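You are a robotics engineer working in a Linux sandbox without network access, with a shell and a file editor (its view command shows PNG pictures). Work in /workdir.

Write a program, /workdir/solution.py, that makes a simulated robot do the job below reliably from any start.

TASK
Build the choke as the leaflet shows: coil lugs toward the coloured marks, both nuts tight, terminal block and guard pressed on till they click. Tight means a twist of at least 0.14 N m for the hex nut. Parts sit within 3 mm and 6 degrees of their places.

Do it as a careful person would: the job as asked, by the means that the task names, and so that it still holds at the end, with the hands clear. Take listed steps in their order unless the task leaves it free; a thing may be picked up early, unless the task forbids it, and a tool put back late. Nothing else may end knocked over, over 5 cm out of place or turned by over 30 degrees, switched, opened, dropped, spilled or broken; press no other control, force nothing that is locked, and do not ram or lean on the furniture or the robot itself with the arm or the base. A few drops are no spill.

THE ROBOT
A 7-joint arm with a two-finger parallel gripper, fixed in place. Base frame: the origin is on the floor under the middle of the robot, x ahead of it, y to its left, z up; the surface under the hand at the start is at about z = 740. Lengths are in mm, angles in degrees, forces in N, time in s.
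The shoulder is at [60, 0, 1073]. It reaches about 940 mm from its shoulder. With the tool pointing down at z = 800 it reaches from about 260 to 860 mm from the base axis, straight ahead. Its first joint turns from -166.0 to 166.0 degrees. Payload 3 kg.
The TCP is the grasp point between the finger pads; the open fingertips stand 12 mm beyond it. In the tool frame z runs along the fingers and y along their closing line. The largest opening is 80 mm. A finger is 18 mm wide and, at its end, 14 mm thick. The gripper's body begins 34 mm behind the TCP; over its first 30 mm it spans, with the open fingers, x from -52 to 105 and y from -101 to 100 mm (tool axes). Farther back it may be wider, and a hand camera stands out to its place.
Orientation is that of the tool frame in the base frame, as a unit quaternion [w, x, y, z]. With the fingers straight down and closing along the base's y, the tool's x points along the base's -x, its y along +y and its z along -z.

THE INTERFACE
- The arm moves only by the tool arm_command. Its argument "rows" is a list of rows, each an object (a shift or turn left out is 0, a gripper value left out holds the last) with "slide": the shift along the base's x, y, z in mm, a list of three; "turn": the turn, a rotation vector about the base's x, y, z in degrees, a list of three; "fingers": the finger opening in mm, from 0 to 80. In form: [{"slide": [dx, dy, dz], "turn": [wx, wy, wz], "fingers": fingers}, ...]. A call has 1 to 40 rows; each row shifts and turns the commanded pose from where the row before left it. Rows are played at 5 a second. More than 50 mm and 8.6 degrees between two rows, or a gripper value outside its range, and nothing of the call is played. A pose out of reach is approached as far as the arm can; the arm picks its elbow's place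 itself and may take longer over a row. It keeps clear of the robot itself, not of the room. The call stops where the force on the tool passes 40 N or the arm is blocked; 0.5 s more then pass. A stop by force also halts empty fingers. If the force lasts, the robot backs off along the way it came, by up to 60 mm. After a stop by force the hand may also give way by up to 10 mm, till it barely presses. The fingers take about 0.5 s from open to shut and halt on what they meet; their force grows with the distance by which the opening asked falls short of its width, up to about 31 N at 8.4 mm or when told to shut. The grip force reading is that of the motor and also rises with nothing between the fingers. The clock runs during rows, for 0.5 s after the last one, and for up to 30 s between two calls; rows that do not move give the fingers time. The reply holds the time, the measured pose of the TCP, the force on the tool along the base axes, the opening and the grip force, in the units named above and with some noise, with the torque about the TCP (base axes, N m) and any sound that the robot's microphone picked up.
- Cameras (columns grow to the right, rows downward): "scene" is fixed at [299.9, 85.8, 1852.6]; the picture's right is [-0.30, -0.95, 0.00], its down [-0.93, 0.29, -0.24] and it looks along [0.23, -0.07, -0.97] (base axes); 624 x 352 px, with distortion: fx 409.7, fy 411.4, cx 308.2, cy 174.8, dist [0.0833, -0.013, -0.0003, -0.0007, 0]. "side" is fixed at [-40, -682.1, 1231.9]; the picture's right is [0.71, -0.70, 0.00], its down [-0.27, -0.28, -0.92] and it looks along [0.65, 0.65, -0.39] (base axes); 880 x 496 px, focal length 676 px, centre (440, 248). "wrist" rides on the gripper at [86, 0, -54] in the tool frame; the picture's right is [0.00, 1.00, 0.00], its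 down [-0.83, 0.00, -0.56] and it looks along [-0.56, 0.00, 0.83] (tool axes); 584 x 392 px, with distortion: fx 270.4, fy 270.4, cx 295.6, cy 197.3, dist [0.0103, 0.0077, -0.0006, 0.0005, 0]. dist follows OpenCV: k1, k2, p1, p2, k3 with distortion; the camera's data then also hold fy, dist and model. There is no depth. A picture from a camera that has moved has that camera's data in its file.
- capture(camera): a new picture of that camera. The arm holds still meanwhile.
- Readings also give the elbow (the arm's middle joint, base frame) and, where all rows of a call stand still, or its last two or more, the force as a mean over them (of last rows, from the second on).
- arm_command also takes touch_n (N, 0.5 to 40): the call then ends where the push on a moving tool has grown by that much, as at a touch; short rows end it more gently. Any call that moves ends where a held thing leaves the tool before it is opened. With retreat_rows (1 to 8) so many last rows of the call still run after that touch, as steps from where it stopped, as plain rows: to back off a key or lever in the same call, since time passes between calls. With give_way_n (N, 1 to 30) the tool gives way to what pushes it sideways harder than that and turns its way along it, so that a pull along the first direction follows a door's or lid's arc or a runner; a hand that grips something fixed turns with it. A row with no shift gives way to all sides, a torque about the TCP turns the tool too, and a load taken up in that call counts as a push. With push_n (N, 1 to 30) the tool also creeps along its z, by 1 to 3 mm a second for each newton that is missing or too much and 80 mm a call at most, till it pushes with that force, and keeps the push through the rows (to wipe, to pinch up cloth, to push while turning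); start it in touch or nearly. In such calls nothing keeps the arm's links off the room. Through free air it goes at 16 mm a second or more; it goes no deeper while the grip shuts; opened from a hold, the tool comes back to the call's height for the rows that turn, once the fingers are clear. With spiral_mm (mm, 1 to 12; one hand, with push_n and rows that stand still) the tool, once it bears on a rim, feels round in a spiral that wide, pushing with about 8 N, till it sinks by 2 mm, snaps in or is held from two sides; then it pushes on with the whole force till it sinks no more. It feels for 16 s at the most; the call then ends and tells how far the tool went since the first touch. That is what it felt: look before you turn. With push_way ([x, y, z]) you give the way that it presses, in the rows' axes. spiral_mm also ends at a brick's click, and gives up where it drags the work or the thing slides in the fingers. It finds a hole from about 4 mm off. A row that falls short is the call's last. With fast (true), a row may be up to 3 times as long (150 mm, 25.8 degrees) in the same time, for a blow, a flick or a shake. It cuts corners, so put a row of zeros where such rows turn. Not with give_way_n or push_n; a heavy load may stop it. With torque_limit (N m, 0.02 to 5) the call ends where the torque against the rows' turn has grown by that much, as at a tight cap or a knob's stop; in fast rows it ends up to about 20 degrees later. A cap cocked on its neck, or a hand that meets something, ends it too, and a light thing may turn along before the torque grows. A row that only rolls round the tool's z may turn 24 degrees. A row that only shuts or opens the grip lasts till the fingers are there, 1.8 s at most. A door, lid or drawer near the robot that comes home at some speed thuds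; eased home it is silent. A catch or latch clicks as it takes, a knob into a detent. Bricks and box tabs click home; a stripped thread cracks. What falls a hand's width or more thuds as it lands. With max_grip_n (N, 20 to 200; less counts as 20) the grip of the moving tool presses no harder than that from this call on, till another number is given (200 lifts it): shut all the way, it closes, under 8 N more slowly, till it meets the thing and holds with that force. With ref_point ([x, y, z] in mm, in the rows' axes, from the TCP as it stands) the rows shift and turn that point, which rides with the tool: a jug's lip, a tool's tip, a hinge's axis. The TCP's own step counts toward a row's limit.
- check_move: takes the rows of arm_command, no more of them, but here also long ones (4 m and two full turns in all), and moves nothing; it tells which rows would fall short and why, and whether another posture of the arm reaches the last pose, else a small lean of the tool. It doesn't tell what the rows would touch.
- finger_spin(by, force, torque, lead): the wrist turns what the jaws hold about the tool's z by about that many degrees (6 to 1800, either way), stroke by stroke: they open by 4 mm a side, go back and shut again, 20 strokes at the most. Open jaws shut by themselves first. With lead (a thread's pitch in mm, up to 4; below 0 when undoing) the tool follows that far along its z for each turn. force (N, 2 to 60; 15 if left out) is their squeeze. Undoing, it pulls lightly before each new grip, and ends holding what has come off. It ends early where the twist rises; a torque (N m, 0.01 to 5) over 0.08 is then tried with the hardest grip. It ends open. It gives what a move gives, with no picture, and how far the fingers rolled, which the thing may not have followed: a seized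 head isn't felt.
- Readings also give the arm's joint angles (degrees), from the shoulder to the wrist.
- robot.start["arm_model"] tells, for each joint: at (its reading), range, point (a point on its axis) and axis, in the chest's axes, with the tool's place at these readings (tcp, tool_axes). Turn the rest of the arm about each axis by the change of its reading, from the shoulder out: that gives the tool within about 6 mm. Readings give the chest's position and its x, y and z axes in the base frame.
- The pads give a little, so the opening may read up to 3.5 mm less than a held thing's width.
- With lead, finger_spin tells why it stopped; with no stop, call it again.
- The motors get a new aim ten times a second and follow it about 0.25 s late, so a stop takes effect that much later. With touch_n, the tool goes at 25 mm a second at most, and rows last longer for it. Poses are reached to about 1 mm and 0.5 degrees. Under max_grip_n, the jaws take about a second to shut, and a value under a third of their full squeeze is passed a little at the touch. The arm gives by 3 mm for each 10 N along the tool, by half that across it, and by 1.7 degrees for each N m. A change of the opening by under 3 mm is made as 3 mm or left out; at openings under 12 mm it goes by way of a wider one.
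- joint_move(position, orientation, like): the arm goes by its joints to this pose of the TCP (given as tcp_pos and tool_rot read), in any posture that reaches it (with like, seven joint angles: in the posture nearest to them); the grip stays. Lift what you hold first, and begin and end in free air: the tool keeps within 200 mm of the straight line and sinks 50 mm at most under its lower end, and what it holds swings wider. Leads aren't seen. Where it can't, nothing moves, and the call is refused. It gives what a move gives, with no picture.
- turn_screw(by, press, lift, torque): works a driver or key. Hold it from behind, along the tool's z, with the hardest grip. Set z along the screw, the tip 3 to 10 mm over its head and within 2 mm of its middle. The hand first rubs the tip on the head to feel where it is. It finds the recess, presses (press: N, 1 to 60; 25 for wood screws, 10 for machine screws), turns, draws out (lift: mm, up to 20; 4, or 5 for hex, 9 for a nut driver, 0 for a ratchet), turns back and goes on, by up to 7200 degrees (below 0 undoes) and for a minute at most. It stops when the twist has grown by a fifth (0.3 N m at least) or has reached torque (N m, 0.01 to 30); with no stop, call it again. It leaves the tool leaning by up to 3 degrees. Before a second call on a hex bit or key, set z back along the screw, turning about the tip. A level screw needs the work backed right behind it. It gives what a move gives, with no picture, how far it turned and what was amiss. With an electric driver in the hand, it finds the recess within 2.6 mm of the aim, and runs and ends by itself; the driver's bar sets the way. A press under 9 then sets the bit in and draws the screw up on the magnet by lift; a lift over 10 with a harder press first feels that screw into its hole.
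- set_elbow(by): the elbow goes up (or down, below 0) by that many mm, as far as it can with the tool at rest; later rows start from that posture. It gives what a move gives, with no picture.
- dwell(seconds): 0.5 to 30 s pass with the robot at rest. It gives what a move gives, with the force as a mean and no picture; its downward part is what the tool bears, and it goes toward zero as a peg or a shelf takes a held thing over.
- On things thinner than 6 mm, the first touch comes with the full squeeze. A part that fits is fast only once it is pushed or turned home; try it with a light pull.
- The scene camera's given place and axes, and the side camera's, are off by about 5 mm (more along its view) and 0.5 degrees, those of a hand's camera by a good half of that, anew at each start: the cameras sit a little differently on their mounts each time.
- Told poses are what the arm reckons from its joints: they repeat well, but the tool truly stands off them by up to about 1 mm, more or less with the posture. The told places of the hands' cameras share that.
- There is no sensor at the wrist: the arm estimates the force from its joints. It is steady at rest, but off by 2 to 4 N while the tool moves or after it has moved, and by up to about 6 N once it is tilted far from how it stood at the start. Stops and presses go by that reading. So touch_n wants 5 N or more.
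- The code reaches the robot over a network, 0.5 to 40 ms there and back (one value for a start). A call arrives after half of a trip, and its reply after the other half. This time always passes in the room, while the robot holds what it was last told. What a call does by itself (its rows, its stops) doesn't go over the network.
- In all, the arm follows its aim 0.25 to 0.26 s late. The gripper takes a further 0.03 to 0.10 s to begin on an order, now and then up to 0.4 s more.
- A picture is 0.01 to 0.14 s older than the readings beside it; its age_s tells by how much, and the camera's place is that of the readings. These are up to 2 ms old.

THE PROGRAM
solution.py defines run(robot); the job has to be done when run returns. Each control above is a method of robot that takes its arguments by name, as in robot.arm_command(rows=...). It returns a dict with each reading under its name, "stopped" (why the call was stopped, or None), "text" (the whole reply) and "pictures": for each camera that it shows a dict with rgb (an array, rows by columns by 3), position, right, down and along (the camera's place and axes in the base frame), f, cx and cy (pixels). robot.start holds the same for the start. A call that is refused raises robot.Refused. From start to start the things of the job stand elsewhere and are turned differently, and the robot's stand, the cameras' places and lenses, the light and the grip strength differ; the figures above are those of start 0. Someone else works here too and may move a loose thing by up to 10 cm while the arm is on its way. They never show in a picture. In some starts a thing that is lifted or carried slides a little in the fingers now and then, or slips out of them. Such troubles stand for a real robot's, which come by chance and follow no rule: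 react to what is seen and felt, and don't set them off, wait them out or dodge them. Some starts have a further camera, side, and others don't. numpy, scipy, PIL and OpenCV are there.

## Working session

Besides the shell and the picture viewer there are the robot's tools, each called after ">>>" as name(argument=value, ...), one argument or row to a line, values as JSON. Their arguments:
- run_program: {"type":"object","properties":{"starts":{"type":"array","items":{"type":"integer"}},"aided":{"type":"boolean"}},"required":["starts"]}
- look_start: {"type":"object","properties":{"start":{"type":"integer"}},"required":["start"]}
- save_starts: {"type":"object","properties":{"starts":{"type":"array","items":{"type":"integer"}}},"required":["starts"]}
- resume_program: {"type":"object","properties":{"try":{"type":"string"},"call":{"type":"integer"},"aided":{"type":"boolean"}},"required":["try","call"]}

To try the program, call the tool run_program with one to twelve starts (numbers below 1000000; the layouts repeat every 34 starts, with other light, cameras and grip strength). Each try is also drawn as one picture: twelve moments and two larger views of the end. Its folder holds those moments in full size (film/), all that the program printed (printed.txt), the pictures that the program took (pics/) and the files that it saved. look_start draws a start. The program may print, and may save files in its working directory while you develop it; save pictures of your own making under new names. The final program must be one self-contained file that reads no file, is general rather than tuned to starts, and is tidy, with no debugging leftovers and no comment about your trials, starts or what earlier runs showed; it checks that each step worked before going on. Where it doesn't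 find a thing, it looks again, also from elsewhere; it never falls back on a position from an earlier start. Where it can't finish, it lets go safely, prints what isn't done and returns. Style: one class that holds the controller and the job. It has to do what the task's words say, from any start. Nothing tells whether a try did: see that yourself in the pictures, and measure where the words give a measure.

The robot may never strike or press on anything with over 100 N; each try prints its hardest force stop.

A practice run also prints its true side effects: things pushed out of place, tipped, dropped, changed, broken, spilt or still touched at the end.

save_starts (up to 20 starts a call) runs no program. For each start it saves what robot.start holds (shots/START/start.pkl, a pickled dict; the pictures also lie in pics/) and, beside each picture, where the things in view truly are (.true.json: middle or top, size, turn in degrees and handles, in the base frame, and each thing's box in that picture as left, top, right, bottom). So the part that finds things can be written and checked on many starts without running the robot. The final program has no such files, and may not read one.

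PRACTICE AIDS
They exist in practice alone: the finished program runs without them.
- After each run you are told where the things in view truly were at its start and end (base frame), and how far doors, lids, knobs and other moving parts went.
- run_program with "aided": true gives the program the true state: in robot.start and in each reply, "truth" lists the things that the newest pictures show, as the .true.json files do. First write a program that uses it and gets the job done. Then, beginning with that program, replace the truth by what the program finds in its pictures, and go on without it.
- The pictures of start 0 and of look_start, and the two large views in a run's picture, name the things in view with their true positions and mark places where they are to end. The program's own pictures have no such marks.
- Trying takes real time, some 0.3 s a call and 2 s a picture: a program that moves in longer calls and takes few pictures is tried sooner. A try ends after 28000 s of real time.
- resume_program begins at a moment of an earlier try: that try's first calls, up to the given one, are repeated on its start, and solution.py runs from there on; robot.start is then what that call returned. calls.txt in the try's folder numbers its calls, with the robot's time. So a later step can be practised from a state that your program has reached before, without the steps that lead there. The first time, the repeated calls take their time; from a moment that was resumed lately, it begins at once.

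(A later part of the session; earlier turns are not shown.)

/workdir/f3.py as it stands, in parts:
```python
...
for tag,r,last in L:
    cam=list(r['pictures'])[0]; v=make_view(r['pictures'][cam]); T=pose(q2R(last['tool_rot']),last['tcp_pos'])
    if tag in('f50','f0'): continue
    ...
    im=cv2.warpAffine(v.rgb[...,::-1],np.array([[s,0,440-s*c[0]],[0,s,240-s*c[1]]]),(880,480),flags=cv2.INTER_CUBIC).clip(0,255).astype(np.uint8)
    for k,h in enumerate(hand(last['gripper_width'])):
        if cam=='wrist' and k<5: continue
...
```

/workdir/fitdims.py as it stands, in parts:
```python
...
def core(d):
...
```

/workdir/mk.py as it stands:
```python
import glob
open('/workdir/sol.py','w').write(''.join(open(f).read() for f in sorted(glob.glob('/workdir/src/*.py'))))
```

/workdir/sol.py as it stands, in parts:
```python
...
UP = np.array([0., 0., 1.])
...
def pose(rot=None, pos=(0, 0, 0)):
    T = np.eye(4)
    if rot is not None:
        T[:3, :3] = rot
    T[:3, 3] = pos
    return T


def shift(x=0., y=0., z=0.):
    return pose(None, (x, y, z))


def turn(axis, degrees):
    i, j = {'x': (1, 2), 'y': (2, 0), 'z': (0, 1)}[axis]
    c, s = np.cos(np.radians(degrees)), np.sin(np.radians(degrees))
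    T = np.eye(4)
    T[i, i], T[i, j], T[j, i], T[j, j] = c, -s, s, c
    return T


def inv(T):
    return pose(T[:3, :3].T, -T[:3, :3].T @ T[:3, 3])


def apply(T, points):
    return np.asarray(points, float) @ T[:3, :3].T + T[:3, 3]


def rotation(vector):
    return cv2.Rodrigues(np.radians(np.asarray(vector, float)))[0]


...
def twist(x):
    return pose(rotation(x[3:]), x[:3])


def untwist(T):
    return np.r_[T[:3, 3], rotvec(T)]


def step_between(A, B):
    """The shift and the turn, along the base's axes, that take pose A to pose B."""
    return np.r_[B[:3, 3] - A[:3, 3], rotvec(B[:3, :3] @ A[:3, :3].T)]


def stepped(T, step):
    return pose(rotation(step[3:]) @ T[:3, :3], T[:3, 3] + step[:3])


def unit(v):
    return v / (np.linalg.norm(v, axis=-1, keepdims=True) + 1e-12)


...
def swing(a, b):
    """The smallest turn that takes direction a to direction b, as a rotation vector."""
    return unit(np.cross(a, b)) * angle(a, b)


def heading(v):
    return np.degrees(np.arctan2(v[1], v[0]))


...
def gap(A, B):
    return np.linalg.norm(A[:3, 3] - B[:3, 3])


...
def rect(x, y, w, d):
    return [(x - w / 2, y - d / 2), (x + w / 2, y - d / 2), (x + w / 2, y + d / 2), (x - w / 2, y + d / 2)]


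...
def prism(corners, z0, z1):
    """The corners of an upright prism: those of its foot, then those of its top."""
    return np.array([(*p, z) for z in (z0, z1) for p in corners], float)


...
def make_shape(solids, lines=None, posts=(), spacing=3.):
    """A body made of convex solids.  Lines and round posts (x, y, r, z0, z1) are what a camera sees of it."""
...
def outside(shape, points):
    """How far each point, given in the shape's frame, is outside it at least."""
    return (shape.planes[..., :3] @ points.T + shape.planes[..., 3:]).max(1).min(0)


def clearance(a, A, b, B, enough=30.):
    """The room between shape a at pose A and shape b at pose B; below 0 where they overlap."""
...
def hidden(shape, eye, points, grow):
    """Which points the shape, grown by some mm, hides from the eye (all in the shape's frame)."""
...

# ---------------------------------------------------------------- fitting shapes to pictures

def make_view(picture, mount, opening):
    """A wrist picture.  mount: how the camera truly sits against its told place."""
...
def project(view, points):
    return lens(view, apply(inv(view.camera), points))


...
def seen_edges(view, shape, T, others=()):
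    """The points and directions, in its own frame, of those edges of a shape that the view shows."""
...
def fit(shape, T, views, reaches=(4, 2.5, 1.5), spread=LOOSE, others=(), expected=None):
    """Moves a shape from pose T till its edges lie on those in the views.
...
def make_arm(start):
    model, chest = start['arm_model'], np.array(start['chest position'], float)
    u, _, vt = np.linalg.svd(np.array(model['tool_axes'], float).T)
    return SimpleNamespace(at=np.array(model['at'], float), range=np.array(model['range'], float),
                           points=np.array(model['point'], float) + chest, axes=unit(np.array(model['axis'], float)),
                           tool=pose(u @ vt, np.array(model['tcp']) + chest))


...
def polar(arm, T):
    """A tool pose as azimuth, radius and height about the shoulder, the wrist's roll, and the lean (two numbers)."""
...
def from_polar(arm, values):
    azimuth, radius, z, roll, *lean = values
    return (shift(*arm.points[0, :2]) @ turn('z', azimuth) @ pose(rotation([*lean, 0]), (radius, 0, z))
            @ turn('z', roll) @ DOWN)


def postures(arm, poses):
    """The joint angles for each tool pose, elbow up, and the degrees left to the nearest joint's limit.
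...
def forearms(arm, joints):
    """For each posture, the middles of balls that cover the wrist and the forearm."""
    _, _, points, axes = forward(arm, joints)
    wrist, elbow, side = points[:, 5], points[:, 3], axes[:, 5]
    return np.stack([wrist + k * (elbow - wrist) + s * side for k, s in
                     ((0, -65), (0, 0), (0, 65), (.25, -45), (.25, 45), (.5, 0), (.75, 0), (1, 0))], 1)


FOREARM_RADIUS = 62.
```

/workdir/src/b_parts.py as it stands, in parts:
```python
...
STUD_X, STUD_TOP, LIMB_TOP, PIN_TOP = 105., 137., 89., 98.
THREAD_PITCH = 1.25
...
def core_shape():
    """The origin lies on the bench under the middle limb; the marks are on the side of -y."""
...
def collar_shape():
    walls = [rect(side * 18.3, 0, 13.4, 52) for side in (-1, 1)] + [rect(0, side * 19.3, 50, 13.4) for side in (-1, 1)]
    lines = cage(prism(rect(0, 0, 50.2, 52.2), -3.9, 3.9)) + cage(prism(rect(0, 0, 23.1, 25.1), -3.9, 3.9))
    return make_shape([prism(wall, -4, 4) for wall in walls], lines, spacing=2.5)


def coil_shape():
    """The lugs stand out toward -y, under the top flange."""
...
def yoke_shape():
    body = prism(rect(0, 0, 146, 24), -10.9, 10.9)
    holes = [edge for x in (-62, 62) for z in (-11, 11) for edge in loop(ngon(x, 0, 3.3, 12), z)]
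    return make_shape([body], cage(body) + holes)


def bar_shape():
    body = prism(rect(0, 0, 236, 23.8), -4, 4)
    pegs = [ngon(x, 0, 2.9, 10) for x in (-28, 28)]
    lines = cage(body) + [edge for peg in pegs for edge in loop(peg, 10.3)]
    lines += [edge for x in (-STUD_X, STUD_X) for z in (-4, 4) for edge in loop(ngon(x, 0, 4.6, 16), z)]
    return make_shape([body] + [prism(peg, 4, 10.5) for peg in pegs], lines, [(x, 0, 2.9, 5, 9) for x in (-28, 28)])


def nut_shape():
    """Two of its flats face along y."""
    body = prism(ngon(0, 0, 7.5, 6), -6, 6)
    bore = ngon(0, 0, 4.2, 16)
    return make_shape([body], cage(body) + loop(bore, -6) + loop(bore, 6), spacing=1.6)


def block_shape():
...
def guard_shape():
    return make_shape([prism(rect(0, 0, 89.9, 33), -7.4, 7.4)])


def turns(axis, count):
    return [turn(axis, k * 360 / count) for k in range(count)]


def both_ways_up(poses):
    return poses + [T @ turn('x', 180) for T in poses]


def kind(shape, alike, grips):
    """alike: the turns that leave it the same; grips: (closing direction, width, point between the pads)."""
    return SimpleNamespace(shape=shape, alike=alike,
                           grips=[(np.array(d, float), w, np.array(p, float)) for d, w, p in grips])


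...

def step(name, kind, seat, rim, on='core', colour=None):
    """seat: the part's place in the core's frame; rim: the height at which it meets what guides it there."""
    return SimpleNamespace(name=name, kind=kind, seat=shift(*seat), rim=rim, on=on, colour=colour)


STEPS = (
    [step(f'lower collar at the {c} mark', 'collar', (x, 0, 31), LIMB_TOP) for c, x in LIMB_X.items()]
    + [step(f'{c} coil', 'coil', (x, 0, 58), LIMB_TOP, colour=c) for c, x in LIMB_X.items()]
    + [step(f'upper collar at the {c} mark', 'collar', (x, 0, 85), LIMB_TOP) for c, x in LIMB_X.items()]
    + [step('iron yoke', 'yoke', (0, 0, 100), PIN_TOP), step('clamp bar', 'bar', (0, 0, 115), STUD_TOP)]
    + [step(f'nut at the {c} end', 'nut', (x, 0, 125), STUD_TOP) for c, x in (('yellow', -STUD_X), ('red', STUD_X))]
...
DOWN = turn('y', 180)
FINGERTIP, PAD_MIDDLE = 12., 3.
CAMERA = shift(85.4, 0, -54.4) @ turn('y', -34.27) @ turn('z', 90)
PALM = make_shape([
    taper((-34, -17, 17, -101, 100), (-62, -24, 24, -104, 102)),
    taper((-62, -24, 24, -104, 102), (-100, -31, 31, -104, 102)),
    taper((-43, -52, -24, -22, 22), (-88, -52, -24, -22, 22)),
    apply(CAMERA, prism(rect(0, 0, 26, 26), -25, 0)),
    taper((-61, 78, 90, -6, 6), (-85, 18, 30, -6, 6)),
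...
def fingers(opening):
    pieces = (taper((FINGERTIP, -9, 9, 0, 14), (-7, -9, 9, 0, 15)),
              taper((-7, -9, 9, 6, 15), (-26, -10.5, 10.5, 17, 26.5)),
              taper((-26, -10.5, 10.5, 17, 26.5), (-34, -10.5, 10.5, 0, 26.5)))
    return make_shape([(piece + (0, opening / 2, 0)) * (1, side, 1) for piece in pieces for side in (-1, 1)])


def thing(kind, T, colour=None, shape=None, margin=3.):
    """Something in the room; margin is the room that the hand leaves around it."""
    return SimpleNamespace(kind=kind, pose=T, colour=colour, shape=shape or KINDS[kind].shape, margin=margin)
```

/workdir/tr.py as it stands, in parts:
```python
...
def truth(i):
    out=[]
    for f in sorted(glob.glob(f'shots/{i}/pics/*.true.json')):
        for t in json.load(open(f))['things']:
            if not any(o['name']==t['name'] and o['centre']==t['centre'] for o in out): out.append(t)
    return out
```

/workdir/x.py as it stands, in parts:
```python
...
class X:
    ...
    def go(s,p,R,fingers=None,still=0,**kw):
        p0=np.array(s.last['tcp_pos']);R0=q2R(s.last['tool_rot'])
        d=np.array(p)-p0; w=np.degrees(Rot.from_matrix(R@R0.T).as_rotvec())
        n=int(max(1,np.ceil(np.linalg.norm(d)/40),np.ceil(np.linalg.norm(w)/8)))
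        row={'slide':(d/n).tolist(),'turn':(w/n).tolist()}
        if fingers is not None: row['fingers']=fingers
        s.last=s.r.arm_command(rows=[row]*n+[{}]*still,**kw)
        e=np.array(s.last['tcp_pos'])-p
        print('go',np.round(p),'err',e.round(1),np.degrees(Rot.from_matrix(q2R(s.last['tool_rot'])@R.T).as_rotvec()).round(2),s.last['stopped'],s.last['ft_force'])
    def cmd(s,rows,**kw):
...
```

```bash
cd /workdir; python3 - <<'E'
import re
s=open('src/b_parts.py').read()
a=s.index("def kind(shape"); b=s.index("def step(name")
s=s[:a]+'''def kind(shape, size, alike, grips=()):
    """size: of its main body; alike: the turns that leave it the same; grips: (closing line, width, where)."""
    return SimpleNamespace(shape=shape, half=np.array(size) / 2, alike=alike,
                           grips=[(np.array(line, float), width, np.array(at, float)) for line, width, at in grips])


X, Y, Z, MIDDLE = (1, 0, 0), (0, 1, 0), (0, 0, 1), (0, 0, 0)
NUT_GRIPS = [(T[:3, axis], width, MIDDLE) for axis, width in ((1, 13), (0, 15)) for T in turns('z', 6)[:3]]
KINDS = {
    'core': kind(core_shape(), (250, 90, 0), [np.eye(4)]),
    'collar': kind(collar_shape(), (50, 52, 8), both_ways_up(turns('z', 2)), [(Y, 52, MIDDLE), (X, 50, MIDDLE)]),
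    'coil': kind(coil_shape(), (48, 50, 46), [np.eye(4)], [(Y, 59, (0, -4.5, 17)), (X, 48, (0, 0, 14))]),
    'yoke': kind(yoke_shape(), (146, 24, 22), both_ways_up(turns('z', 2)), [(Y, 24, MIDDLE), (Z, 22, MIDDLE)]),
    'bar': kind(bar_shape(), (236, 24, 8), turns('z', 2), [(Y, 24, MIDDLE)]),
    'nut': kind(nut_shape(), (14, 14, 12), both_ways_up(turns('z', 6)), NUT_GRIPS),
    'block': kind(block_shape(), (90, 32, 14), turns('z', 2), [(Y, 32, MIDDLE)]),
    'guard': kind(guard_shape(), (90, 33, 15), turns('z', 2), [(Y, 33, MIDDLE)]),
}


'''+s[b:]
s=s.replace("shape=shape or KINDS[kind].shape, margin=margin)","shape=shape or KINDS[kind].shape, margin=margin,\n                           seated=False)")
open('src/b_parts.py','w').write(s)
E
cat > src/f_control.py <<'E'
# ---------------------------------------------------------------- the controller and the job

TOUCH = 8.
PAD = np.array([(x, 0, z) for x in np.linspace(-8, 8, 9) for z in np.linspace(-5, 11.5, 12)])
PAD_CELL = 2.8


class Setback(Exception):
    """A step went wrong in a way that another attempt may mend."""


class ChokeBuilder:
    def __init__(self, robot):
        self.robot = robot
        self.arm = make_arm(robot.start)
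        self.read(robot.start)
        self.aim = self.tool
        self.mount = np.eye(4)
        self.bench = 740.
        self.ground = []
        self.things = []
        self.core = None
        self.held = None
        self.grasp = None
        self.built = {}

    def note(self, *words):
        pass

    # ------------------------------------------------------------ moving

    def read(self, reply):
        w, x, y, z = reply['tool_rot']
        self.tool = pose(Rotation.from_quat([x, y, z, w]).as_matrix(), reply['tcp_pos'])
        self.opening = reply['gripper_width']
        self.force = np.array(reply['ft_force'])
        self.reply = reply

    def follow(self, path, opening=None, **options):
        """Plays a list of tool poses, one a row.  Tells whether the call ran to its end."""
        for first in range(0, len(path), 40):
            part = path[first:first + 40]
            steps = [step_between(a, b) for a, b in zip([self.aim] + part, part)]
            rows = [{'slide': s[:3].tolist(), 'turn': s[3:].tolist()} for s in steps]
            if opening is not None:
                rows[0]['fingers'] = float(np.clip(opening, 0, 80))
            self.read(self.robot.arm_command(rows=rows, **options))
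            if self.reply['stopped'] or gap(self.tool, part[-1]) > 6:
                self.note('stop', self.reply['stopped'], self.force, self.tool[:3, 3])
                self.aim = self.stopping_place([self.aim] + part)
                return False
            self.aim = part[-1]
        return True

    def stopping_place(self, path):
        """The commanded pose after a stop: the point of the path that is next to the tool."""
        fine = [path[0]] + [T for a, b in zip(path, path[1:]) for T in self.line(a, b, .2, .2)]
        nearest = min(fine, key=lambda T: gap(T, self.tool) + 30 * np.abs(T - self.tool)[:3, :3].max())
        return nearest if gap(nearest, self.tool) < 3 else self.tool

    @staticmethod
    def line(A, B, stride=25., degrees=6.):
        step = step_between(A, B)
        count = int(max(np.linalg.norm(step[:3]) / stride, np.linalg.norm(step[3:]) / degrees)) + 1
        return [stepped(A, step * k / count) for k in range(1, count + 1)]

    def move(self, goal, stride=20., **options):
        return self.follow(self.line(self.aim, goal, stride), **options)

    def rise(self, height, stride=20., **options):
        return self.move(shift(z=height) @ self.aim, stride, **options)

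    def set_fingers(self, opening):
        self.follow([self.aim], opening)

    def settle(self, goal):
        """Comes to a pose as exactly as the joints' friction lets it, by nearing it the same way each time."""
        sideways = unit(np.cross(UP, goal[:3, 3] - self.arm.points[0]))
        run_up = np.r_[2 * sideways + 4 * UP, 0, 0, -.6]
        correction = np.zeros(6)
        for _ in range(4):
            end = stepped(goal, correction)
            start = stepped(end, run_up)
            if not self.follow(self.line(self.aim, start, 15) + [start] + self.line(start, end, 2.5)):
                raise Setback('the hand met something on its way')
            error = step_between(self.tool, goal)
            self.note('settle', error)
            if np.linalg.norm(error[:2]) < .2 and np.abs(error[3:]).max() < .13:
                break
            correction += error

    def arc(self, a, b):
        """Poses from one set of polar values to another, starting and ending gently."""
        rough = [from_polar(self.arm, a + (b - a) * k / 8) for k in range(9)]
        steps = np.array([step_between(A, B) for A, B in zip(rough, rough[1:])])
        stride, degrees = (36, 7) if self.held else (46, 8)
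        length = 8 * max(np.linalg.norm(steps[:, :3], axis=1).max() / stride,
                         np.linalg.norm(steps[:, 3:], axis=1).max() / degrees)
        if length < .01:
            return []
        count = int(length) + 3
        speeds = np.minimum(1, np.minimum(np.arange(1, count + 1), np.arange(count, 0, -1)) / 3)
        if speeds.sum() < length:
            speeds = np.insert(speeds, count // 2, 1.)
        return [from_polar(self.arm, a + (b - a) * k) for k in np.cumsum(speeds) / speeds.sum()]

    def travel(self, goal, opening=None):
        """Goes up, across and down to a pose, by the lowest way that is clear."""
        a, b = polar(self.arm, self.aim), polar(self.arm, goal)
        lowest = max(a[2], b[2])
        if gap(self.aim, goal) > 40:
            lowest = max(lowest, self.bench + (120 if self.held else 85))
        widest = max(self.opening, opening or 0)
        for radius, lift in [(radius, lift) for radius in (1000, 620, 480) for lift in (0, 30, 60, 100, 150, 220)]:
            stops = [np.r_[v[0], min(v[1], r), lowest + lift, v[3:]]
                     for v, r in ((a, 1000), (a, radius), (b, radius), (b, 1000))]
            across = [T for u, v in zip(stops, stops[1:]) for T in self.arc(u, v)]
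            path = self.arc(a, stops[0]) + across + self.arc(stops[-1], b)
            if not path:
                return
            if all(self.room(T, widest, carrying=True) > 10 for T in across) and self.reaches(path).min() > -2:
                if not self.follow(path, opening):
                    self.check_hold()
                    raise Setback('the arm was stopped on its way')
                return
        raise Setback('there is no clear way for the arm')

    # ------------------------------------------------------------ what the hand can do where

    def room(self, T, opening, but=None, carrying=False, things=None):
        """The room that the hand has at pose T, beyond what it should leave around everything."""
        jaws = fingers(round(opening))
        least = 30.
        for other in self.ground + self.things if things is None else things:
            if other is self.held:
                continue
            least = min(least, clearance(PALM, T, other.shape, other.pose) - max(other.margin, 2.5))
            if other is not but:
                least = min(least, clearance(jaws, T, other.shape, other.pose) - other.margin)
            if carrying and self.held:
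                least = min(least, clearance(self.held.shape, T @ inv(self.grasp), other.shape, other.pose))
            if least < -12:
                break
        return least

    def reaches(self, poses):
        """For each pose, the degrees that the joints have to spare; below 0 if the arm can't be there."""
        joints, spare = postures(self.arm, poses)
        balls = forearms(self.arm, joints)
        for other in self.ground + self.things:
            if other is not self.held:
                local = apply(inv(other.pose), balls.reshape(-1, 3))
                hit = outside(other.shape, local) < .6 * FOREARM_RADIUS
                near = ((local > other.shape.low - FOREARM_RADIUS) & (local < other.shape.high + FOREARM_RADIUS)).all(1)
                if other.kind in ('bench', 'board', 'leaflet'):
                    hit = outside(other.shape, local) < FOREARM_RADIUS
                elif near.any():
                    apart = np.linalg.norm(local[near, None] - other.shape.frame, axis=2).min(1)
                    hit[near] |= apart < FOREARM_RADIUS
                spare[hit.reshape(len(spare), -1).any(1)] = -10.
        return spare

    def grasps(self, part, leans):
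        """The ways to take a part as it lies.  Each holds the tool's pose in the part's frame, and a cost."""
        spec, R = KINDS[part.kind], part.pose[:3, :3]
        found = []
        for index, (line, width, at) in enumerate(spec.grips):
            if abs(R @ line @ UP) > .6:
                continue
            square = unit(np.cross(line, X if abs(line[2]) > .5 else Z))
            down = min((sign * d for sign in (-1, 1) for d in (square, np.cross(line, square))),
                       key=lambda d: R @ d @ UP)
            for y in (line, -line):
                for lean in leans:
                    z = rotation(y * lean) @ down
                    G = pose(np.array([np.cross(y, z), y, z]).T, at - PAD_MIDDLE * z)
                    found.append(SimpleNamespace(G=G, grip=index, width=width, lean=lean, cost=abs(lean) / 10))
        spare = self.reaches([part.pose @ g.G for g in found]) if found else []
        for g, degrees in zip(found, spare):
            g.cost += max(0, 14 - degrees) / 4
        return sorted((g for g, degrees in zip(found, spare) if degrees > 3), key=lambda g: g.cost)

    def fit_fingers(self, part, g, later=None):
        """Draws a grasp back till the fingers clear the ground, now and at a later pose of the part.

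        Picks the opening, adds to the cost, and tells whether the grasp can be used.
        """
        near = [o for o in self.ground + self.things if gap(o.pose, part.pose) < o.shape.radius + 320]
        poses = [part.pose] if later is None else [part.pose, later]
        for slack in (14, 9, 5):
            g.opening = min(g.width + slack, 80)
            G = g.G
            for P in poses:
                up = P[:3, :3].T @ UP
                back = unit(up - G[:3, 1] * (up @ G[:3, 1]))
                for _ in range(3):
                    short = -min(clearance(fingers(round(g.opening)), P @ G, o.shape, o.pose) - o.margin
                                 for o in self.ground)
                    if short > .05:
                        G = shift(*back * short) @ G
            pad = np.abs(apply(G, PAD))
            covered = PAD_CELL * ((pad <= KINDS[part.kind].half).all(1)).sum()
            room = min(self.room(shift(z=h) @ part.pose @ G, g.opening + h / 4, but=part, things=near) + (h == 0) * .2
                       for h in (0, 12))
            if covered > 35 and room > 0:
                others = self.room(part.pose @ G, g.opening, but=part, things=[o for o in near if o.margin > 1])
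                g.G = G
                g.cost += (14 - slack) / 6 + max(0, 105 - covered) / 25 + max(0, 4 - others) / 4
                return True
        return False

    def ways_on(self, step, G, opening):
        """The way to bring a part that is held as G onto the core: (cost, which like pose, height to let go at)."""
        seat = self.core.pose @ step.seat
        half = KINDS[step.kind].half
        most = max(0, step.rim - step.seat[2, 3] + half[2] - 4) if step.kind in ('collar', 'coil') else 0
        ways = []
        for S in KINDS[step.kind].alike:
            T = seat @ S @ G
            if T[2, 2] > -.8:
                continue
            built = [self.core] + list(self.built.values())
            lift = None
            for h in np.linspace(most, 0, int(most / 3) + 1):
                if self.room(shift(z=h) @ T, opening, things=built) < 0:
                    break
                lift = h
            if lift is not None and self.room(shift(z=lift) @ T, opening) >= 0:
                spare = self.reaches([shift(z=lift) @ T, shift(z=150 - step.seat[2, 3] + half[2]) @ T]).min()
                if spare > 3:
                    ways.append((lift / 15 + max(0, (70 if step.kind == 'nut' else 14) - spare) / 12, S, lift))
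        return min(ways, key=lambda way: way[0], default=None)

    def plan_direct(self, part, step):
        """The best grasp with which the part can go straight onto the core, or None."""
        if not self.upright(part):
            return None
        best = None
        leans = (0,) if step.kind in ('nut', 'bar', 'block', 'guard') else (0, -10, 10, -20, 20)
        for g in self.grasps(part, leans):
            if best and g.cost >= best.cost:
                break
            if g.width == KINDS[part.kind].grips[0][1] and self.fit_fingers(part, g):
                way = self.ways_on(step, g.G, g.width + 7)
                if way:
                    g.cost += way[0]
                    best = g if best is None or g.cost < best.cost else best
        return best

    @staticmethod
    def upright(part):
        return any((part.pose @ S)[2, 2] > .8 for S in KINDS[part.kind].alike)

    # ------------------------------------------------------------ looking

    def snap(self):
        view = make_view(self.robot.capture(camera='wrist')['pictures']['wrist'], self.mount, self.opening)
        self.tool = view.tool
        if self.held:
            self.held.pose = self.tool @ inv(self.grasp)
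            view.blockers = [thing(self.held.kind, self.held.pose)]
        return view

    def others(self, *but):
        return [o for o in self.things if o is not self.held and not any(o is b for b in but)]

    def look_at(self, point, distance, roll=0., pitch=0., but=None):
        """A picture of a point, from as near to the wanted place as the arm and the room allow."""
        out = point - self.arm.points[0]
        options = sorted(((abs(r) / 30 + abs(p) / 12 + d / 25, r, p, d) for r in range(-90, 91, 30)
                          for p in (-24, -12, 0, 12, 24) for d in (0, 35, 70, 130)), key=lambda o: o[0])
        poses = []
        for _, r, p, d in options:
            R = turn('z', heading(out) + roll + r) @ DOWN @ turn('y', pitch + p)
            poses.append(shift(*point) @ R @ pose(CAMERA[:3, :3]) @ shift(z=-distance - d) @ inv(CAMERA))
        around = point + np.array([(x, y, 6) for x in (-12, 12) for y in (-12, 12)])
        for T, spare in zip(poses, self.reaches(poses)):
            eye = (T @ CAMERA)[:3, 3]
            if spare > 6 and self.room(T, 80, carrying=True) > 12 and not any(
                    hidden(o.shape, apply(inv(o.pose), eye), apply(inv(o.pose), around), 0).any()
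                    for o in self.others(but) if np.linalg.norm(o.pose[:3, 3] - point) > 30):
                self.travel(T, None if self.held else 80)
                return self.snap()
        raise Setback('there is no place to look from')

    def calibrate(self):
        middle = apply(self.core.pose, (0, 0, 55))
        views = [self.look_at(middle, distance, roll, pitch, but=self.core)
                 for distance, roll, pitch in ((240, -70, 0), (230, -30, 25), (260, 0, -10), (230, 40, 25), (240, 80, 0))]
        self.core.pose, self.mount, share = calibrate(self.core.shape, self.core.pose, views, self.mount)
        self.note('calibrated', untwist(self.mount), untwist(self.core.pose), share)
        if share < .3:
            raise Setback('the core is not where it seemed to be')

    def look_in_hand(self, view):
        """Measures anew how the held part sits between the fingers."""
        view.blockers = []
        expected = self.tool @ inv(self.grasp)
        spread = np.abs(self.grasp[:3, :3] @ [3, 1, 3]), np.abs(self.grasp[:3, :3] @ [1, 5, 1])
        T, share = fit(self.held.shape, expected, [view], (8, 5, 3, 2, 1.5), np.concatenate(spread))
        self.note('in hand', untwist(inv(expected) @ T), share)
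        if share < .25:
            raise Setback(f'the {self.held.kind} is not seen in the fingers')
        self.held.pose, self.grasp = T, inv(T) @ self.tool
        view.blockers = [thing(self.held.kind, T)]

    # ------------------------------------------------------------ handling

    def check_hold(self):
        if self.held and self.opening < self.width - 4:
            part, self.held = self.held, None
            self.things = [o for o in self.things if o is not part]
            raise Setback(f'the {part.kind} slipped out of the fingers')

    def take(self, part, g):
        self.travel(shift(z=55) @ part.pose @ g.G, 80)
        view = self.snap()
        T, share = fit(part.shape, part.pose, [view] + part.views[-1:], others=self.others(part))
        self.note('before grasp', untwist(inv(part.pose) @ T), share)
        part.pose = T
        goal = part.pose @ g.G
        top = apply(part.pose, part.shape.corners)[:, 2].max()
        clear = top + 5 - apply(goal, fingers(round(g.opening)).corners)[:, 2].min()
        self.move(shift(z=clear + 8) @ goal, opening=g.opening)
        self.move(shift(z=clear) @ goal, 5)
        if not self.move(goal, 5, touch_n=TOUCH):
            if self.tool[2, 3] > goal[2, 3] + 2:
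                raise Setback(f'the fingers met something beside the {part.kind}')
            self.rise(1)
        self.set_fingers(0)
        self.note('grip', self.opening, step_between(goal, self.tool))
        if abs(self.opening - g.width) > 3.5:
            raise Setback(f'the fingers missed the {part.kind}')
        self.held, self.width = part, self.opening
        self.grasp = inv(part.pose) @ self.tool
        self.grasp[:3, 3] += g.G[:3, 1] * (g.G[:3, 1] @ (g.G[:3, 3] - self.grasp[:3, 3]))
        self.grasp[:3, :3] = rotation(swing(self.grasp[:3, 1], g.G[:3, 1])) @ self.grasp[:3, :3]
        self.follow([shift(z=h) @ self.aim for h in (3, 10, 22, 38, 52, 60)])
        self.check_hold()

    def let_go(self):
        self.held.pose = self.tool @ inv(self.grasp)
        self.held = None
        self.set_fingers(self.opening + 8)

    def line_up(self, step, S):
        """Looks at the held part and at what it goes onto.  Gives the tool's pose with the part in its place."""
        view = self.snap()
        self.check_hold()
        self.look_in_hand(view)
        guide = self.core if step.on == 'core' else self.built_part(step.on)
        T, share = fit(guide.shape, guide.pose, [view], spread=(10, 10, .7, .15, .15, 3), others=self.others(guide))
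        self.note('guide', untwist(inv(guide.pose) @ T), share)
        if share < .2:
            raise Setback(f'the {step.on} is not where it was')
        seat = step.seat if step.on == 'core' else shift(z=step.seat[2, 3] - self.built_step(step.on).seat[2, 3])
        return T @ seat

    def built_step(self, kind):
        return next(s for s in STEPS if s.kind == kind)

    def built_part(self, kind):
        return self.built[self.built_step(kind).name]

    def put_on(self, step):
        part = self.held
        way = self.ways_on(step, self.grasp, self.width + 7)
        if way is None:
            raise Setback(f'the {part.kind} is not held so that it can go on')
        _, S, lift = way
        to_rim = step.rim - step.seat[2, 3] + KINDS[step.kind].half[2]
        over = max(STUD_TOP - step.rim + 18, 22)
        self.travel(shift(z=to_rim + over) @ self.core.pose @ step.seat @ S @ self.grasp)
        seat = self.line_up(step, S)
        if step.on != 'core':
            S = min(KINDS[step.kind].alike, key=lambda A: np.abs(seat @ A - part.pose)[:3, :3].sum())
        self.move(shift(z=to_rim + 6) @ seat @ S @ self.grasp, 12)
        seat = self.line_up(step, S)
        home = seat @ S @ self.grasp
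        self.settle(shift(z=to_rim + 2) @ home)
        lower = self.tool[2, 3] - home[2, 3] - lift
        self.insert(step, home, lift, lower)
        part.seated = True
        self.built[step.name] = part
        part.pose = seat @ S
        self.rise(max(45, self.bench + STUD_TOP + 25 - self.aim[2, 3]))

    def insert(self, step, home, lift, lower):
        self.rise(-lower - (2 if lift == 0 else 0), 3, touch_n=TOUCH)
        short = self.tool[2, 3] - home[2, 3] - lift
        self.note('insert', step.name, 'short', short, 'lift', lift, self.force, self.reply.get('sound'))
        if step.kind == 'nut':
            for _ in range(8):
                self.read(self.robot.finger_spin(by=1800, force=20, torque=.2, lead=THREAD_PITCH))
                self.note('spin', self.tool[:3, 3], self.reply['text'].split('chest axes')[1][50:])
                if 'twist' in self.reply['text']:
                    break
            self.aim, self.held = self.tool, None
            return
        if short > 1.5 and step.on == 'core':
            self.follow([self.aim] * 3, push_n=8, spiral_mm=2.5)
            self.note('spiral', step_between(home, self.tool), self.reply['text'].split('chest axes')[1][50:])
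            self.aim = self.tool
        if step.on != 'core':
            self.rise(-15, 2, touch_n=28)
            self.note('press', step_between(home, self.tool), self.force, self.reply['text'].split('chest axes')[1][50:])
            self.aim = self.tool
        self.let_go()

    def verify(self, step):
        part = self.built[step.name]
        view = self.look_at(part.pose[:3, 3], 200, but=self.core)
        T, share = fit(part.shape, part.pose, [view], others=self.others(part))
        self.note('verify', untwist(inv(part.pose) @ T), share)

    def do(self, step):
        part = self.choose(step)
        g = self.plan_direct(part, step)
        if g is None:
            raise Setback('no grasp')
        self.note('grasp', g.grip, g.lean, g.opening, g.cost)
        self.take(part, g)
        self.put_on(step)
        self.verify(step)

    def run(self):
        self.survey()
        self.calibrate()
        for step in STEPS:
            self.note('STEP', step.name)
            self.do(step)


def run(robot):
    ChokeBuilder(robot).run()
E
cat > dev.py <<'E'
import sys,time,pickle,traceback; sys.path.insert(0,'/workdir')
import sol
from sol import *
np.set_printoptions(suppress=True,precision=2,linewidth=200)
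def fmt(w): return f'{w:.2f}' if isinstance(w,float) else str(w).replace('\n',' ')
class Aided(ChokeBuilder):
    def note(self,*w): print(f"{self.reply['clock']:.0f}",*map(fmt,w),file=self.out,flush=True)
    def snap(self):
        v=super().snap(); self.log.append((v,[(o.kind,o.pose.copy(),o is self.held) for o in self.things])); return v
    def survey(self):
        self.ground=[thing('bench',shift(500,0,740),shape=make_shape([prism(rect(0,0,3000,3000),-30,0)],spacing=3000),margin=.6)]
        import tr,os; os.chdir('/workdir'); T=tr.truth(self.n); os.chdir(self.cwd)
        cols=iter(self.colours)
        for t in T:
            k=t['name'].split()[-1]
            if k=='board': continue
            P=shift(*t['centre'])@turn('z',t['yaw'])@{'core':shift(z=-68),'coil':shift(y=4.5),'bar':shift(z=-3.5),'block':shift(z=-5.5),'nut':turn('z',30)}.get(k,np.eye(4))
            o=thing(k,P,next(cols) if k=='coil' else None); self.things.append(o); o.views=[]
            if k=='core': self.core=o; o.margin=2.
        for c in ((595,282,-30),(575,-335,-1)):
            self.ground.append(thing('board',shift(c[0],c[1],740)@turn('z',c[2]),shape=make_shape([prism(rect(0,0,300,270),-5,8)],spacing=8),margin=.6))
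    def choose(self,step):
        C=[o for o in self.things if o.kind==step.kind and not o.seated and o.colour==step.colour]
        o=min(C,key=lambda o:gap(o.pose,self.core.pose))
        o.views=[self.look_at(o.pose[:3,3],190,but=o)]
        R=[fit(o.shape,o.pose@twist(np.array([0,0,0,a,b,0.])),o.views,(8,5,3,2,1.5),others=self.others(o)) for a,b in ((0,0),(10,0),(-10,0),(0,10),(0,-10))]
        T,s=max(R,key=lambda r:r[1]); self.note('look',o.kind,T[:3,3],untwist(inv(o.pose)@T),s); o.pose=T
        return o
def run(robot):
    import os
    b=Aided(robot); b.out=open('notes.txt','w'); b.log=[]; b.n=0; b.cwd=os.getcwd(); b.colours=['yellow','green','red']
    try: b.run()
    except Exception: traceback.print_exc(file=b.out)
    b.out.close(); pickle.dump(b.log,open('log.pkl','wb'))
E
python3 - <<'E'
s=open('/workdir/src/f_control.py').read()
s=s.replace("        part.seated = True\n","        part.seated, part.margin = True, .3\n")
open('/workdir/src/f_control.py','w').write(s)
E
python3 mk.py; echo "import sys; sys.path.insert(0,'/workdir')
from dev import run" > solution.py; python3 -c "import dev"
```

```text
(no output)
```

>>> run_program(
  starts=[0],
  aided=true,
)

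```text
start 0: the program ran to its end; ended at 27 s after 18 calls; force stops 0; side effects: none; picture: runs/005_start0/film.png
truly, at the start (base frame, mm): choke core middle [562.0, -36.0, 808.0], turned -95.0 degrees; insulating collar middle [515.0, 238.0, 752.0], turned -23.0 degrees; insulating collar middle [710.0, -7.0, 744.0], turned -35.0 degrees; choke coil middle [573.0, 368.0, 771.0], turned 147.0 degrees; insulating collar middle [531.0, 163.0, 752.0], turned 11.0 degrees; insulating collar middle [409.0, 324.0, 748.0], turned 14.0 degrees; choke coil middle [749.0, 392.0, 767.0], turned -153.0 degrees; insulating collar middle [425.0, 4.0, 744.0], turned -130.0 degrees; insulating collar middle [699.0, 249.0, 752.0], turned 122.0 degrees; choke coil middle [670.0, -123.0, 763.0], turned 159.0 degrees; iron yoke middle [813.0, -345.0, 751.0], turned 120.0 degrees; clamp bar middle [663.0, -335.0, 755.0], turned -91.0 degrees; hex nut middle [604.0, -331.0, 754.0], turned -14.0 degrees; hex nut middle [596.0, -392.0, 754.0], turned 98.0 degrees; terminal block middle [491.0, -350.0, 760.0], turned 3.0 degrees; terminal guard middle [472.0, -260.0, 755.0], turned -91.0 degrees
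truly, at the end (base frame, mm): choke core middle [562.0, -36.0, 808.0], turned -95.0 degrees; insulating collar middle [515.0, 238.0, 752.0], turned -23.0 degrees; insulating collar middle [710.0, -7.0, 744.0], turned -35.0 degrees; choke coil middle [573.0, 368.0, 771.0], turned 147.0 degrees; insulating collar middle [531.0, 163.0, 752.0], turned 11.0 degrees; insulating collar middle [409.0, 324.0, 748.0], turned 14.0 degrees; choke coil middle [749.0, 392.0, 767.0], turned -153.0 degrees; insulating collar middle [470.0, 86.0, 744.0], turned -132.0 degrees; insulating collar middle [699.0, 249.0, 752.0], turned 122.0 degrees; choke coil middle [670.0, -123.0, 763.0], turned 159.0 degrees; iron yoke middle [813.0, -345.0, 751.0], turned 120.0 degrees; clamp bar middle [663.0, -335.0, 755.0], turned -91.0 degrees; hex nut middle [604.0, -331.0, 754.0], turned -14.0 degrees; hex nut middle [596.0, -392.0, 754.0], turned 98.0 degrees; terminal block middle [491.0, -350.0, 760.0], turned 3.0 degrees; terminal guard middle [472.0, -260.0, 755.0], turned -91.0 degrees
```

```bash
cd /workdir; d=$(ls -d runs/*|tail -1); cat $d/notes.txt | cut -c1-260 | head -70
```

```text
16 calibrated [ 0.9  -1.16  1.17  0.01 -0.08  0.13] [562.6  -35.92 740.3   -0.04   0.06 -95.25] 0.68
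16 STEP lower collar at the yellow mark
20 look collar [425.13   3.62 744.55] [ 0.2   0.35  0.55 -0.12  0.07  0.33] 0.81
20 grasp 0 0 66 1.83
23 before grasp [ 0.34 -0.52  1.   -0.61 -0.43 -0.  ] 0.47
27 grip 0.00 [-0.23 -0.26 -0.51  0.13 -0.13 -0.17]
Traceback (most recent call last):
  File "/workdir/dev.py", line 32, in run
    try: b.run()
         ~~~~~^^
  File "/workdir/sol.py", line 982, in run
    self.do(step)
    ~~~~~~~^^^^^^
  File "/workdir/sol.py", line 973, in do
    self.take(part, g)
    ~~~~~~~~~^^^^^^^^^
  File "/workdir/sol.py", line 884, in take
    raise Setback(f'the fingers missed the {part.kind}')
sol.Setback: the fingers missed the collar
```

```bash
cd /workdir; python3 - <<'E'
s=open('/workdir/src/f_control.py').read()
s=s.replace("""            self.do(step)
""","""            for _ in range(3):
                try:
                    self.do(step)
                    break
                except Setback as trouble:
                    self.note('SETBACK', trouble)
                    if self.held:
                        raise
                    self.rise(50)
""")
open('/workdir/src/f_control.py','w').write(s)
s=open('dev.py').read()
s=s.replace("""    def choose(self,step):
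""","""    def choose(self,step):
        for t in self.robot.capture(camera='scene')['truth']:
            k=t['name'].split()[-1]
            if k=='board' or k=='core' or t['centre'][2]>772 or np.hypot(*(np.array(t['centre'][:2])-self.core.pose[:2,3]))<70: continue
            P=shift(*t['centre'])@turn('z',t['yaw'])@{'coil':shift(y=4.5),'bar':shift(z=-3.5),'block':shift(z=-5.5),'nut':turn('z',30)}.get(k,np.eye(4))
            C=[o for o in self.things if o.kind==k and not o.seated]
            o=min(C,key=lambda o:gap(o.pose,P)) if C else None
            if o and gap(o.pose,P)>8: o.pose=P
""")
open('dev.py','w').write(s)
E
python3 mk.py; cat > n.sh <<'E'
#!/bin/bash
d=$(ls -d /workdir/runs/*|tail -${2:-1}|head -1); grep -E "${1:-.}" $d/notes.txt | cut -c1-${W:-220}
E
chmod +x n.sh
```

```text
(no output)
```

>>> run_program(
  starts=[0],
  aided=true,
)

```text
start 0: the program ran to its end; ended at 328 s after 213 calls; force stops 0; side effects: choke bar is still touched; picture: runs/006_start0/film.png
truly, at the start (base frame, mm): choke core middle [562.0, -36.0, 808.0], turned -95.0 degrees; insulating collar middle [515.0, 238.0, 752.0], turned -23.0 degrees; insulating collar middle [710.0, -7.0, 744.0], turned -35.0 degrees; choke coil middle [573.0, 368.0, 771.0], turned 147.0 degrees; insulating collar middle [531.0, 163.0, 752.0], turned 11.0 degrees; insulating collar middle [409.0, 324.0, 748.0], turned 14.0 degrees; choke coil middle [749.0, 392.0, 767.0], turned -153.0 degrees; insulating collar middle [425.0, 4.0, 744.0], turned -130.0 degrees; insulating collar middle [699.0, 249.0, 752.0], turned 122.0 degrees; choke coil middle [670.0, -123.0, 763.0], turned 159.0 degrees; iron yoke middle [813.0, -345.0, 751.0], turned 120.0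 degrees; clamp bar middle [663.0, -335.0, 755.0], turned -91.0 degrees; hex nut middle [604.0, -331.0, 754.0], turned -14.0 degrees; hex nut middle [596.0, -392.0, 754.0], turned 98.0 degrees; terminal block middle [491.0, -350.0, 760.0], turned 3.0 degrees; terminal guard middle [472.0, -260.0, 755.0], turned -91.0 degrees
truly, at the end (base frame, mm): choke core middle [562.0, -36.0, 808.0], turned -95.0 degrees; insulating collar middle [515.0, 238.0, 752.0], turned -23.0 degrees; insulating collar middle [568.0, 25.0, 826.0], turned -94.0 degrees; choke coil middle [564.0, 26.0, 799.0], turned -95.0 degrees; insulating collar middle [531.0, 163.0, 752.0], turned 11.0 degrees; insulating collar middle [409.0, 324.0, 748.0], turned 14.0 degrees; choke coil middle [557.0, -36.0, 791.0], turned -95.0 degrees; insulating collar middle [568.0, 25.0, 772.0], turned 85.0 degrees; insulating collar middle [699.0, 249.0, 752.0], turned 122.0 degrees; choke coil middle [552.0, -98.0, 791.0], turned -95.0 degrees; iron yoke middle [562.0, -36.0, 842.0], turned -95.0 degrees; clamp bar middle [563.0, -36.0, 907.0], turned -95.0 degrees; hex nut middle [604.0, -331.0, 754.0], turned -14.0 degrees; hex nut middle [596.0, -392.0, 754.0], turned 98.0 degrees; terminal block middle [491.0, -350.0, 760.0], turned 3.0 degrees; terminal guard middle [472.0, -260.0, 755.0], turned -91.0 degrees
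```

```bash
cd /workdir; ./n.sh | head -45; echo ...; ./n.sh 'STEP|insert|spiral|spin|press|verify|SETB|Error|stop' | tail -n +8 | head -70
```

```text
16 calibrated [ 0.91 -1.24  1.12 -0.   -0.07  0.14] [562.51 -35.88 740.24  -0.05   0.07 -95.25] 0.69
16 STEP lower collar at the yellow mark
20 look collar [425.21   3.72 744.63] [ 0.08  0.34  0.63 -0.17  0.15  0.31] 0.82
20 grasp 0 0 66 1.83
23 before grasp [-0.19  0.14  0.02  0.19 -0.61 -0.07] 0.71
27 grip 51.10 [-0.29 -0.54 -0.18  0.17 -0.12  0.07]
35 in hand [-0.45 -0.07  0.31  0.06  0.33  0.13] 0.82
35 guide [ 0.62  0.03 -0.77  0.06 -0.05  0.03] 0.77
37 in hand [-0.05 -0.01 -0.02 -0.03  0.09  0.06] 0.64
37 guide [ 0.16  0.12 -0.39  0.14 -0.15  0.04] 0.63
38 settle [ 0.52 -0.08  0.75 -0.11 -0.09  0.19]
39 settle [-0.08  0.62 -0.25 -0.11 -0.09  0.19]
41 settle [ 0.12 -0.78  0.15  0.47  0.29 -0.46]
42 settle [-0.88 -0.18 -0.35 -0.11 -0.09  0.19]
45 insert lower collar at the yellow mark short 0.23 lift 30.53 [ 0.1 -0.9  0. ] None
52 verify [ 0.04 -0.88  0.41 -0.2   3.25 -0.16] 0.78
52 STEP lower collar at the green mark
55 look collar [710.27  -6.4  744.8 ] [-0.12  0.65  0.8   0.13  0.    0.07] 0.85
55 SETBACK no grasp
58 look collar [709.82  -6.24 744.83] [-0.46 -0.13  0.03 -0.   -0.03  0.  ] 0.84
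58 SETBACK no grasp
61 look collar [710.01  -6.43 744.73] [ 0.27 -0.05 -0.09 -0.02  0.02 -0.01] 0.84
61 SETBACK no grasp
62 STEP lower collar at the red mark
64 look collar [710.02  -6.42 744.63] [ 0.    0.02 -0.1   0.07 -0.   -0.  ] 0.83
64 SETBACK no grasp
66 look collar [710.08  -6.45 744.7 ] [ 0.06  0.    0.07 -0.15  0.01 -0.04] 0.83
66 SETBACK no grasp
69 look collar [710.12  -6.47 744.68] [ 0.05  0.01 -0.03  0.07 -0.02  0.03] 0.83
69 SETBACK no grasp
70 STEP yellow coil
74 look coil [571.91 364.41 771.28] [-1.04 -0.9   0.28 -2.47  1.14  0.82] 0.75
74 grasp 0 0 73 0.00
78 before grasp [ 0.32  0.13  0.5   0.99 -0.52 -0.06] 0.64
83 grip 58.30 [ 0.91 -0.05  0.83  0.1  -0.16 -0.06]
94 in hand [-0.57  0.76  1.03  1.8  -0.3  -0.16] 0.78
94 guide [ 0.66 -0.02 -0.82  0.12 -0.03 -0.03] 0.78
96 in hand [ 0.05  0.   -0.01  0.1  -0.05  0.09] 0.75
96 guide [ 0.56 -0.03 -1.05  0.07 -0.04  0.01] 0.69
97 settle [-0.56 -0.08 -1.3   0.1   0.18 -0.23]
99 settle [-0.56 -0.38  0.4  -0.16 -0.38  0.34]
100 settle [ 0.84 -0.08  0.1  -0.15  0.11 -0.23]
101 settle [-0.56  0.42 -1.    0.18 -0.07  0.33]
102 stop stopped in row 3: the force on the tool changed by as much as was asked; the commanded pose now lies on the row's line, as far along as the tool got [-1.8  0.5 -0.5] [564.1  25.4 874.2]
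102 insert yellow coil short 57.10 lift 0.00 [-1.8  0.5 -0.5] None
...
62 STEP lower collar at the red mark
64 SETBACK no grasp
66 SETBACK no grasp
69 SETBACK no grasp
70 STEP yellow coil
102 stop stopped in row 3: the force on the tool changed by as much as was asked; the commanded pose now lies on the row's line, as far along as the tool got [-1.8  0.5 -0.5] [564.1  25.4 874.2]
102 insert yellow coil short 57.10 lift 0.00 [-1.8  0.5 -0.5] None
124 stop None [1.6 1.  4.3] [563.3  27.7 818.9]
124 spiral [-0.24  1.78  1.8   0.46 -0.61  0.79] 0.0, 1.0]]
132 verify [-0.3  -1.5   3.82 -0.45 -1.43  0.09] 0.88
132 STEP green coil
173 insert green coil short -2.56 lift 0.00 [ 0.4 -0.3 -2.1] None
179 verify [ 0.6   2.58 -5.19  1.12  0.65 -0.01] 0.53
179 STEP red coil
206 insert red coil short -1.40 lift 0.00 [-2.3 -4.6 -0.2] None
213 verify [ 0.18  2.96 -6.71 -1.14  1.93 -0.13] 0.46
213 STEP upper collar at the yellow mark
237 stop stopped in row 5: the force on the tool changed by as much as was asked; the commanded pose now lies on the row's line, as far along as the tool got [-0.9 -0.6  1.6] [568.   26.5 834.5]
237 insert upper collar at the yellow mark short 2.37 lift 0.00 [-0.9 -0.6  1.6] None
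243 stop stopped in row 3: it sank and bears again, or is held from two sides; the commanded pose is now the measured one [ 1.8  0.6 -1. ] [567.4  25.6 834.3]
243 spiral [-0.26 -0.81  2.17 -0.36 -0.28  1.07] 001, 1.0]] stopped in row 3: it sank and bears again, or is held from two sides; the commanded pose is now the measured one
249 verify [ 0.62  0.14  1.52  0.08 -1.83  0.5 ] 0.75
249 STEP upper collar at the green mark
252 SETBACK no grasp
255 SETBACK no grasp
257 SETBACK no grasp
258 STEP upper collar at the red mark
260 SETBACK no grasp
262 SETBACK no grasp
265 SETBACK no grasp
266 STEP iron yoke
300 stop stopped in row 5: the force on the tool changed by as much as was asked; the commanded pose now lies on the row's line, as far along as the tool got [ 0.7 -0.2 -4.3] [562.2 -36.6 845.8]
300 insert iron yoke short 2.84 lift 0.00 [ 0.7 -0.2 -4.3] None
305 stop stopped in row 3: it sank and bears again, or is held from two sides; the commanded pose is now the measured one [-0.3 -1.8 -6.3] [562.3 -35.7 845.3]
305 spiral [-0.23  0.55  2.34  0.   -0.79  0.68] 1, -0.0001, 1.0]] stopped in row 3: it sank and bears again, or is held from two sides; the commanded pose is now the measured one
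311 verify [-0.35 -0.37  2.32 -0.59  0.57  0.82] 0.75
311 STEP clamp bar
328 SETBACK the core is not where it was
```

```bash
cd /workdir; cat > show.py <<'E'
import sys,pickle,glob
from sol import *
def load(d=None): return pickle.load(open((d or sorted(glob.glob('runs/*'))[-1])+'/log.pkl','rb'))
def draw(v,items,s=1.5,crop=None,lines=True):
    im=cv2.resize(v.rgb[::-1,::-1,::-1],None,fx=s,fy=s,interpolation=cv2.INTER_CUBIC)
    O=[thing(k,T) for k,T,*_ in items if k in KINDS]; keep=v.blockers; v.blockers=[]
    for o in O if lines else []:
        P,_=seen_edges(v,o.shape,o.pose,[q for q in O if q is not o])
        if len(P):
            for p in ((v.size-.5-project(v,apply(o.pose,P)))*s-.5).round().astype(int): im[p[1]:p[1]+2,p[0]:p[0]+2]=(255,255,0)
    v.blockers=keep
    return im
def sheet(ims,cols=2,name='a'):
    ims=list(ims)
    while len(ims)%cols: ims.append(ims[0]*0)
    cv2.imwrite(f'v/{name}.png',np.vstack([np.hstack(ims[i:i+cols]) for i in range(0,len(ims),cols)]))
if __name__=='__main__':
    a=sys.argv[1:]; d=a.pop(0) if a and a[0].startswith('runs') else None
    L=load(d)
    if not a: print([(i,[k for k,T,h in t if h]) for i,(v,t) in enumerate(L) if any(h for k,T,h in t)],len(L))
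    else: sheet([draw(*L[int(i)][:2],s=1.5 if len(a)<5 else 1) for i in a],2 if len(a)<5 else 3)
E
python3 show.py; python3 - <<'E'
import sys; sys.path.insert(0,'/workdir')
from show import *
L=load(); H=[i for i,(v,t) in enumerate(L) if any(h for k,T,h in t)]
sheet([draw(*L[i]) for i in (H[1],H[3],H[11],H[12])])
E
```

```text
[(7, ['collar']), (8, ['collar']), (18, ['coil']), (19, ['coil']), (23, ['coil']), (24, ['coil']), (28, ['coil']), (29, ['coil']), (33, ['collar']), (34, ['collar']), (44, ['yoke']), (45, ['yoke']), (49, ['bar'])] 50
```

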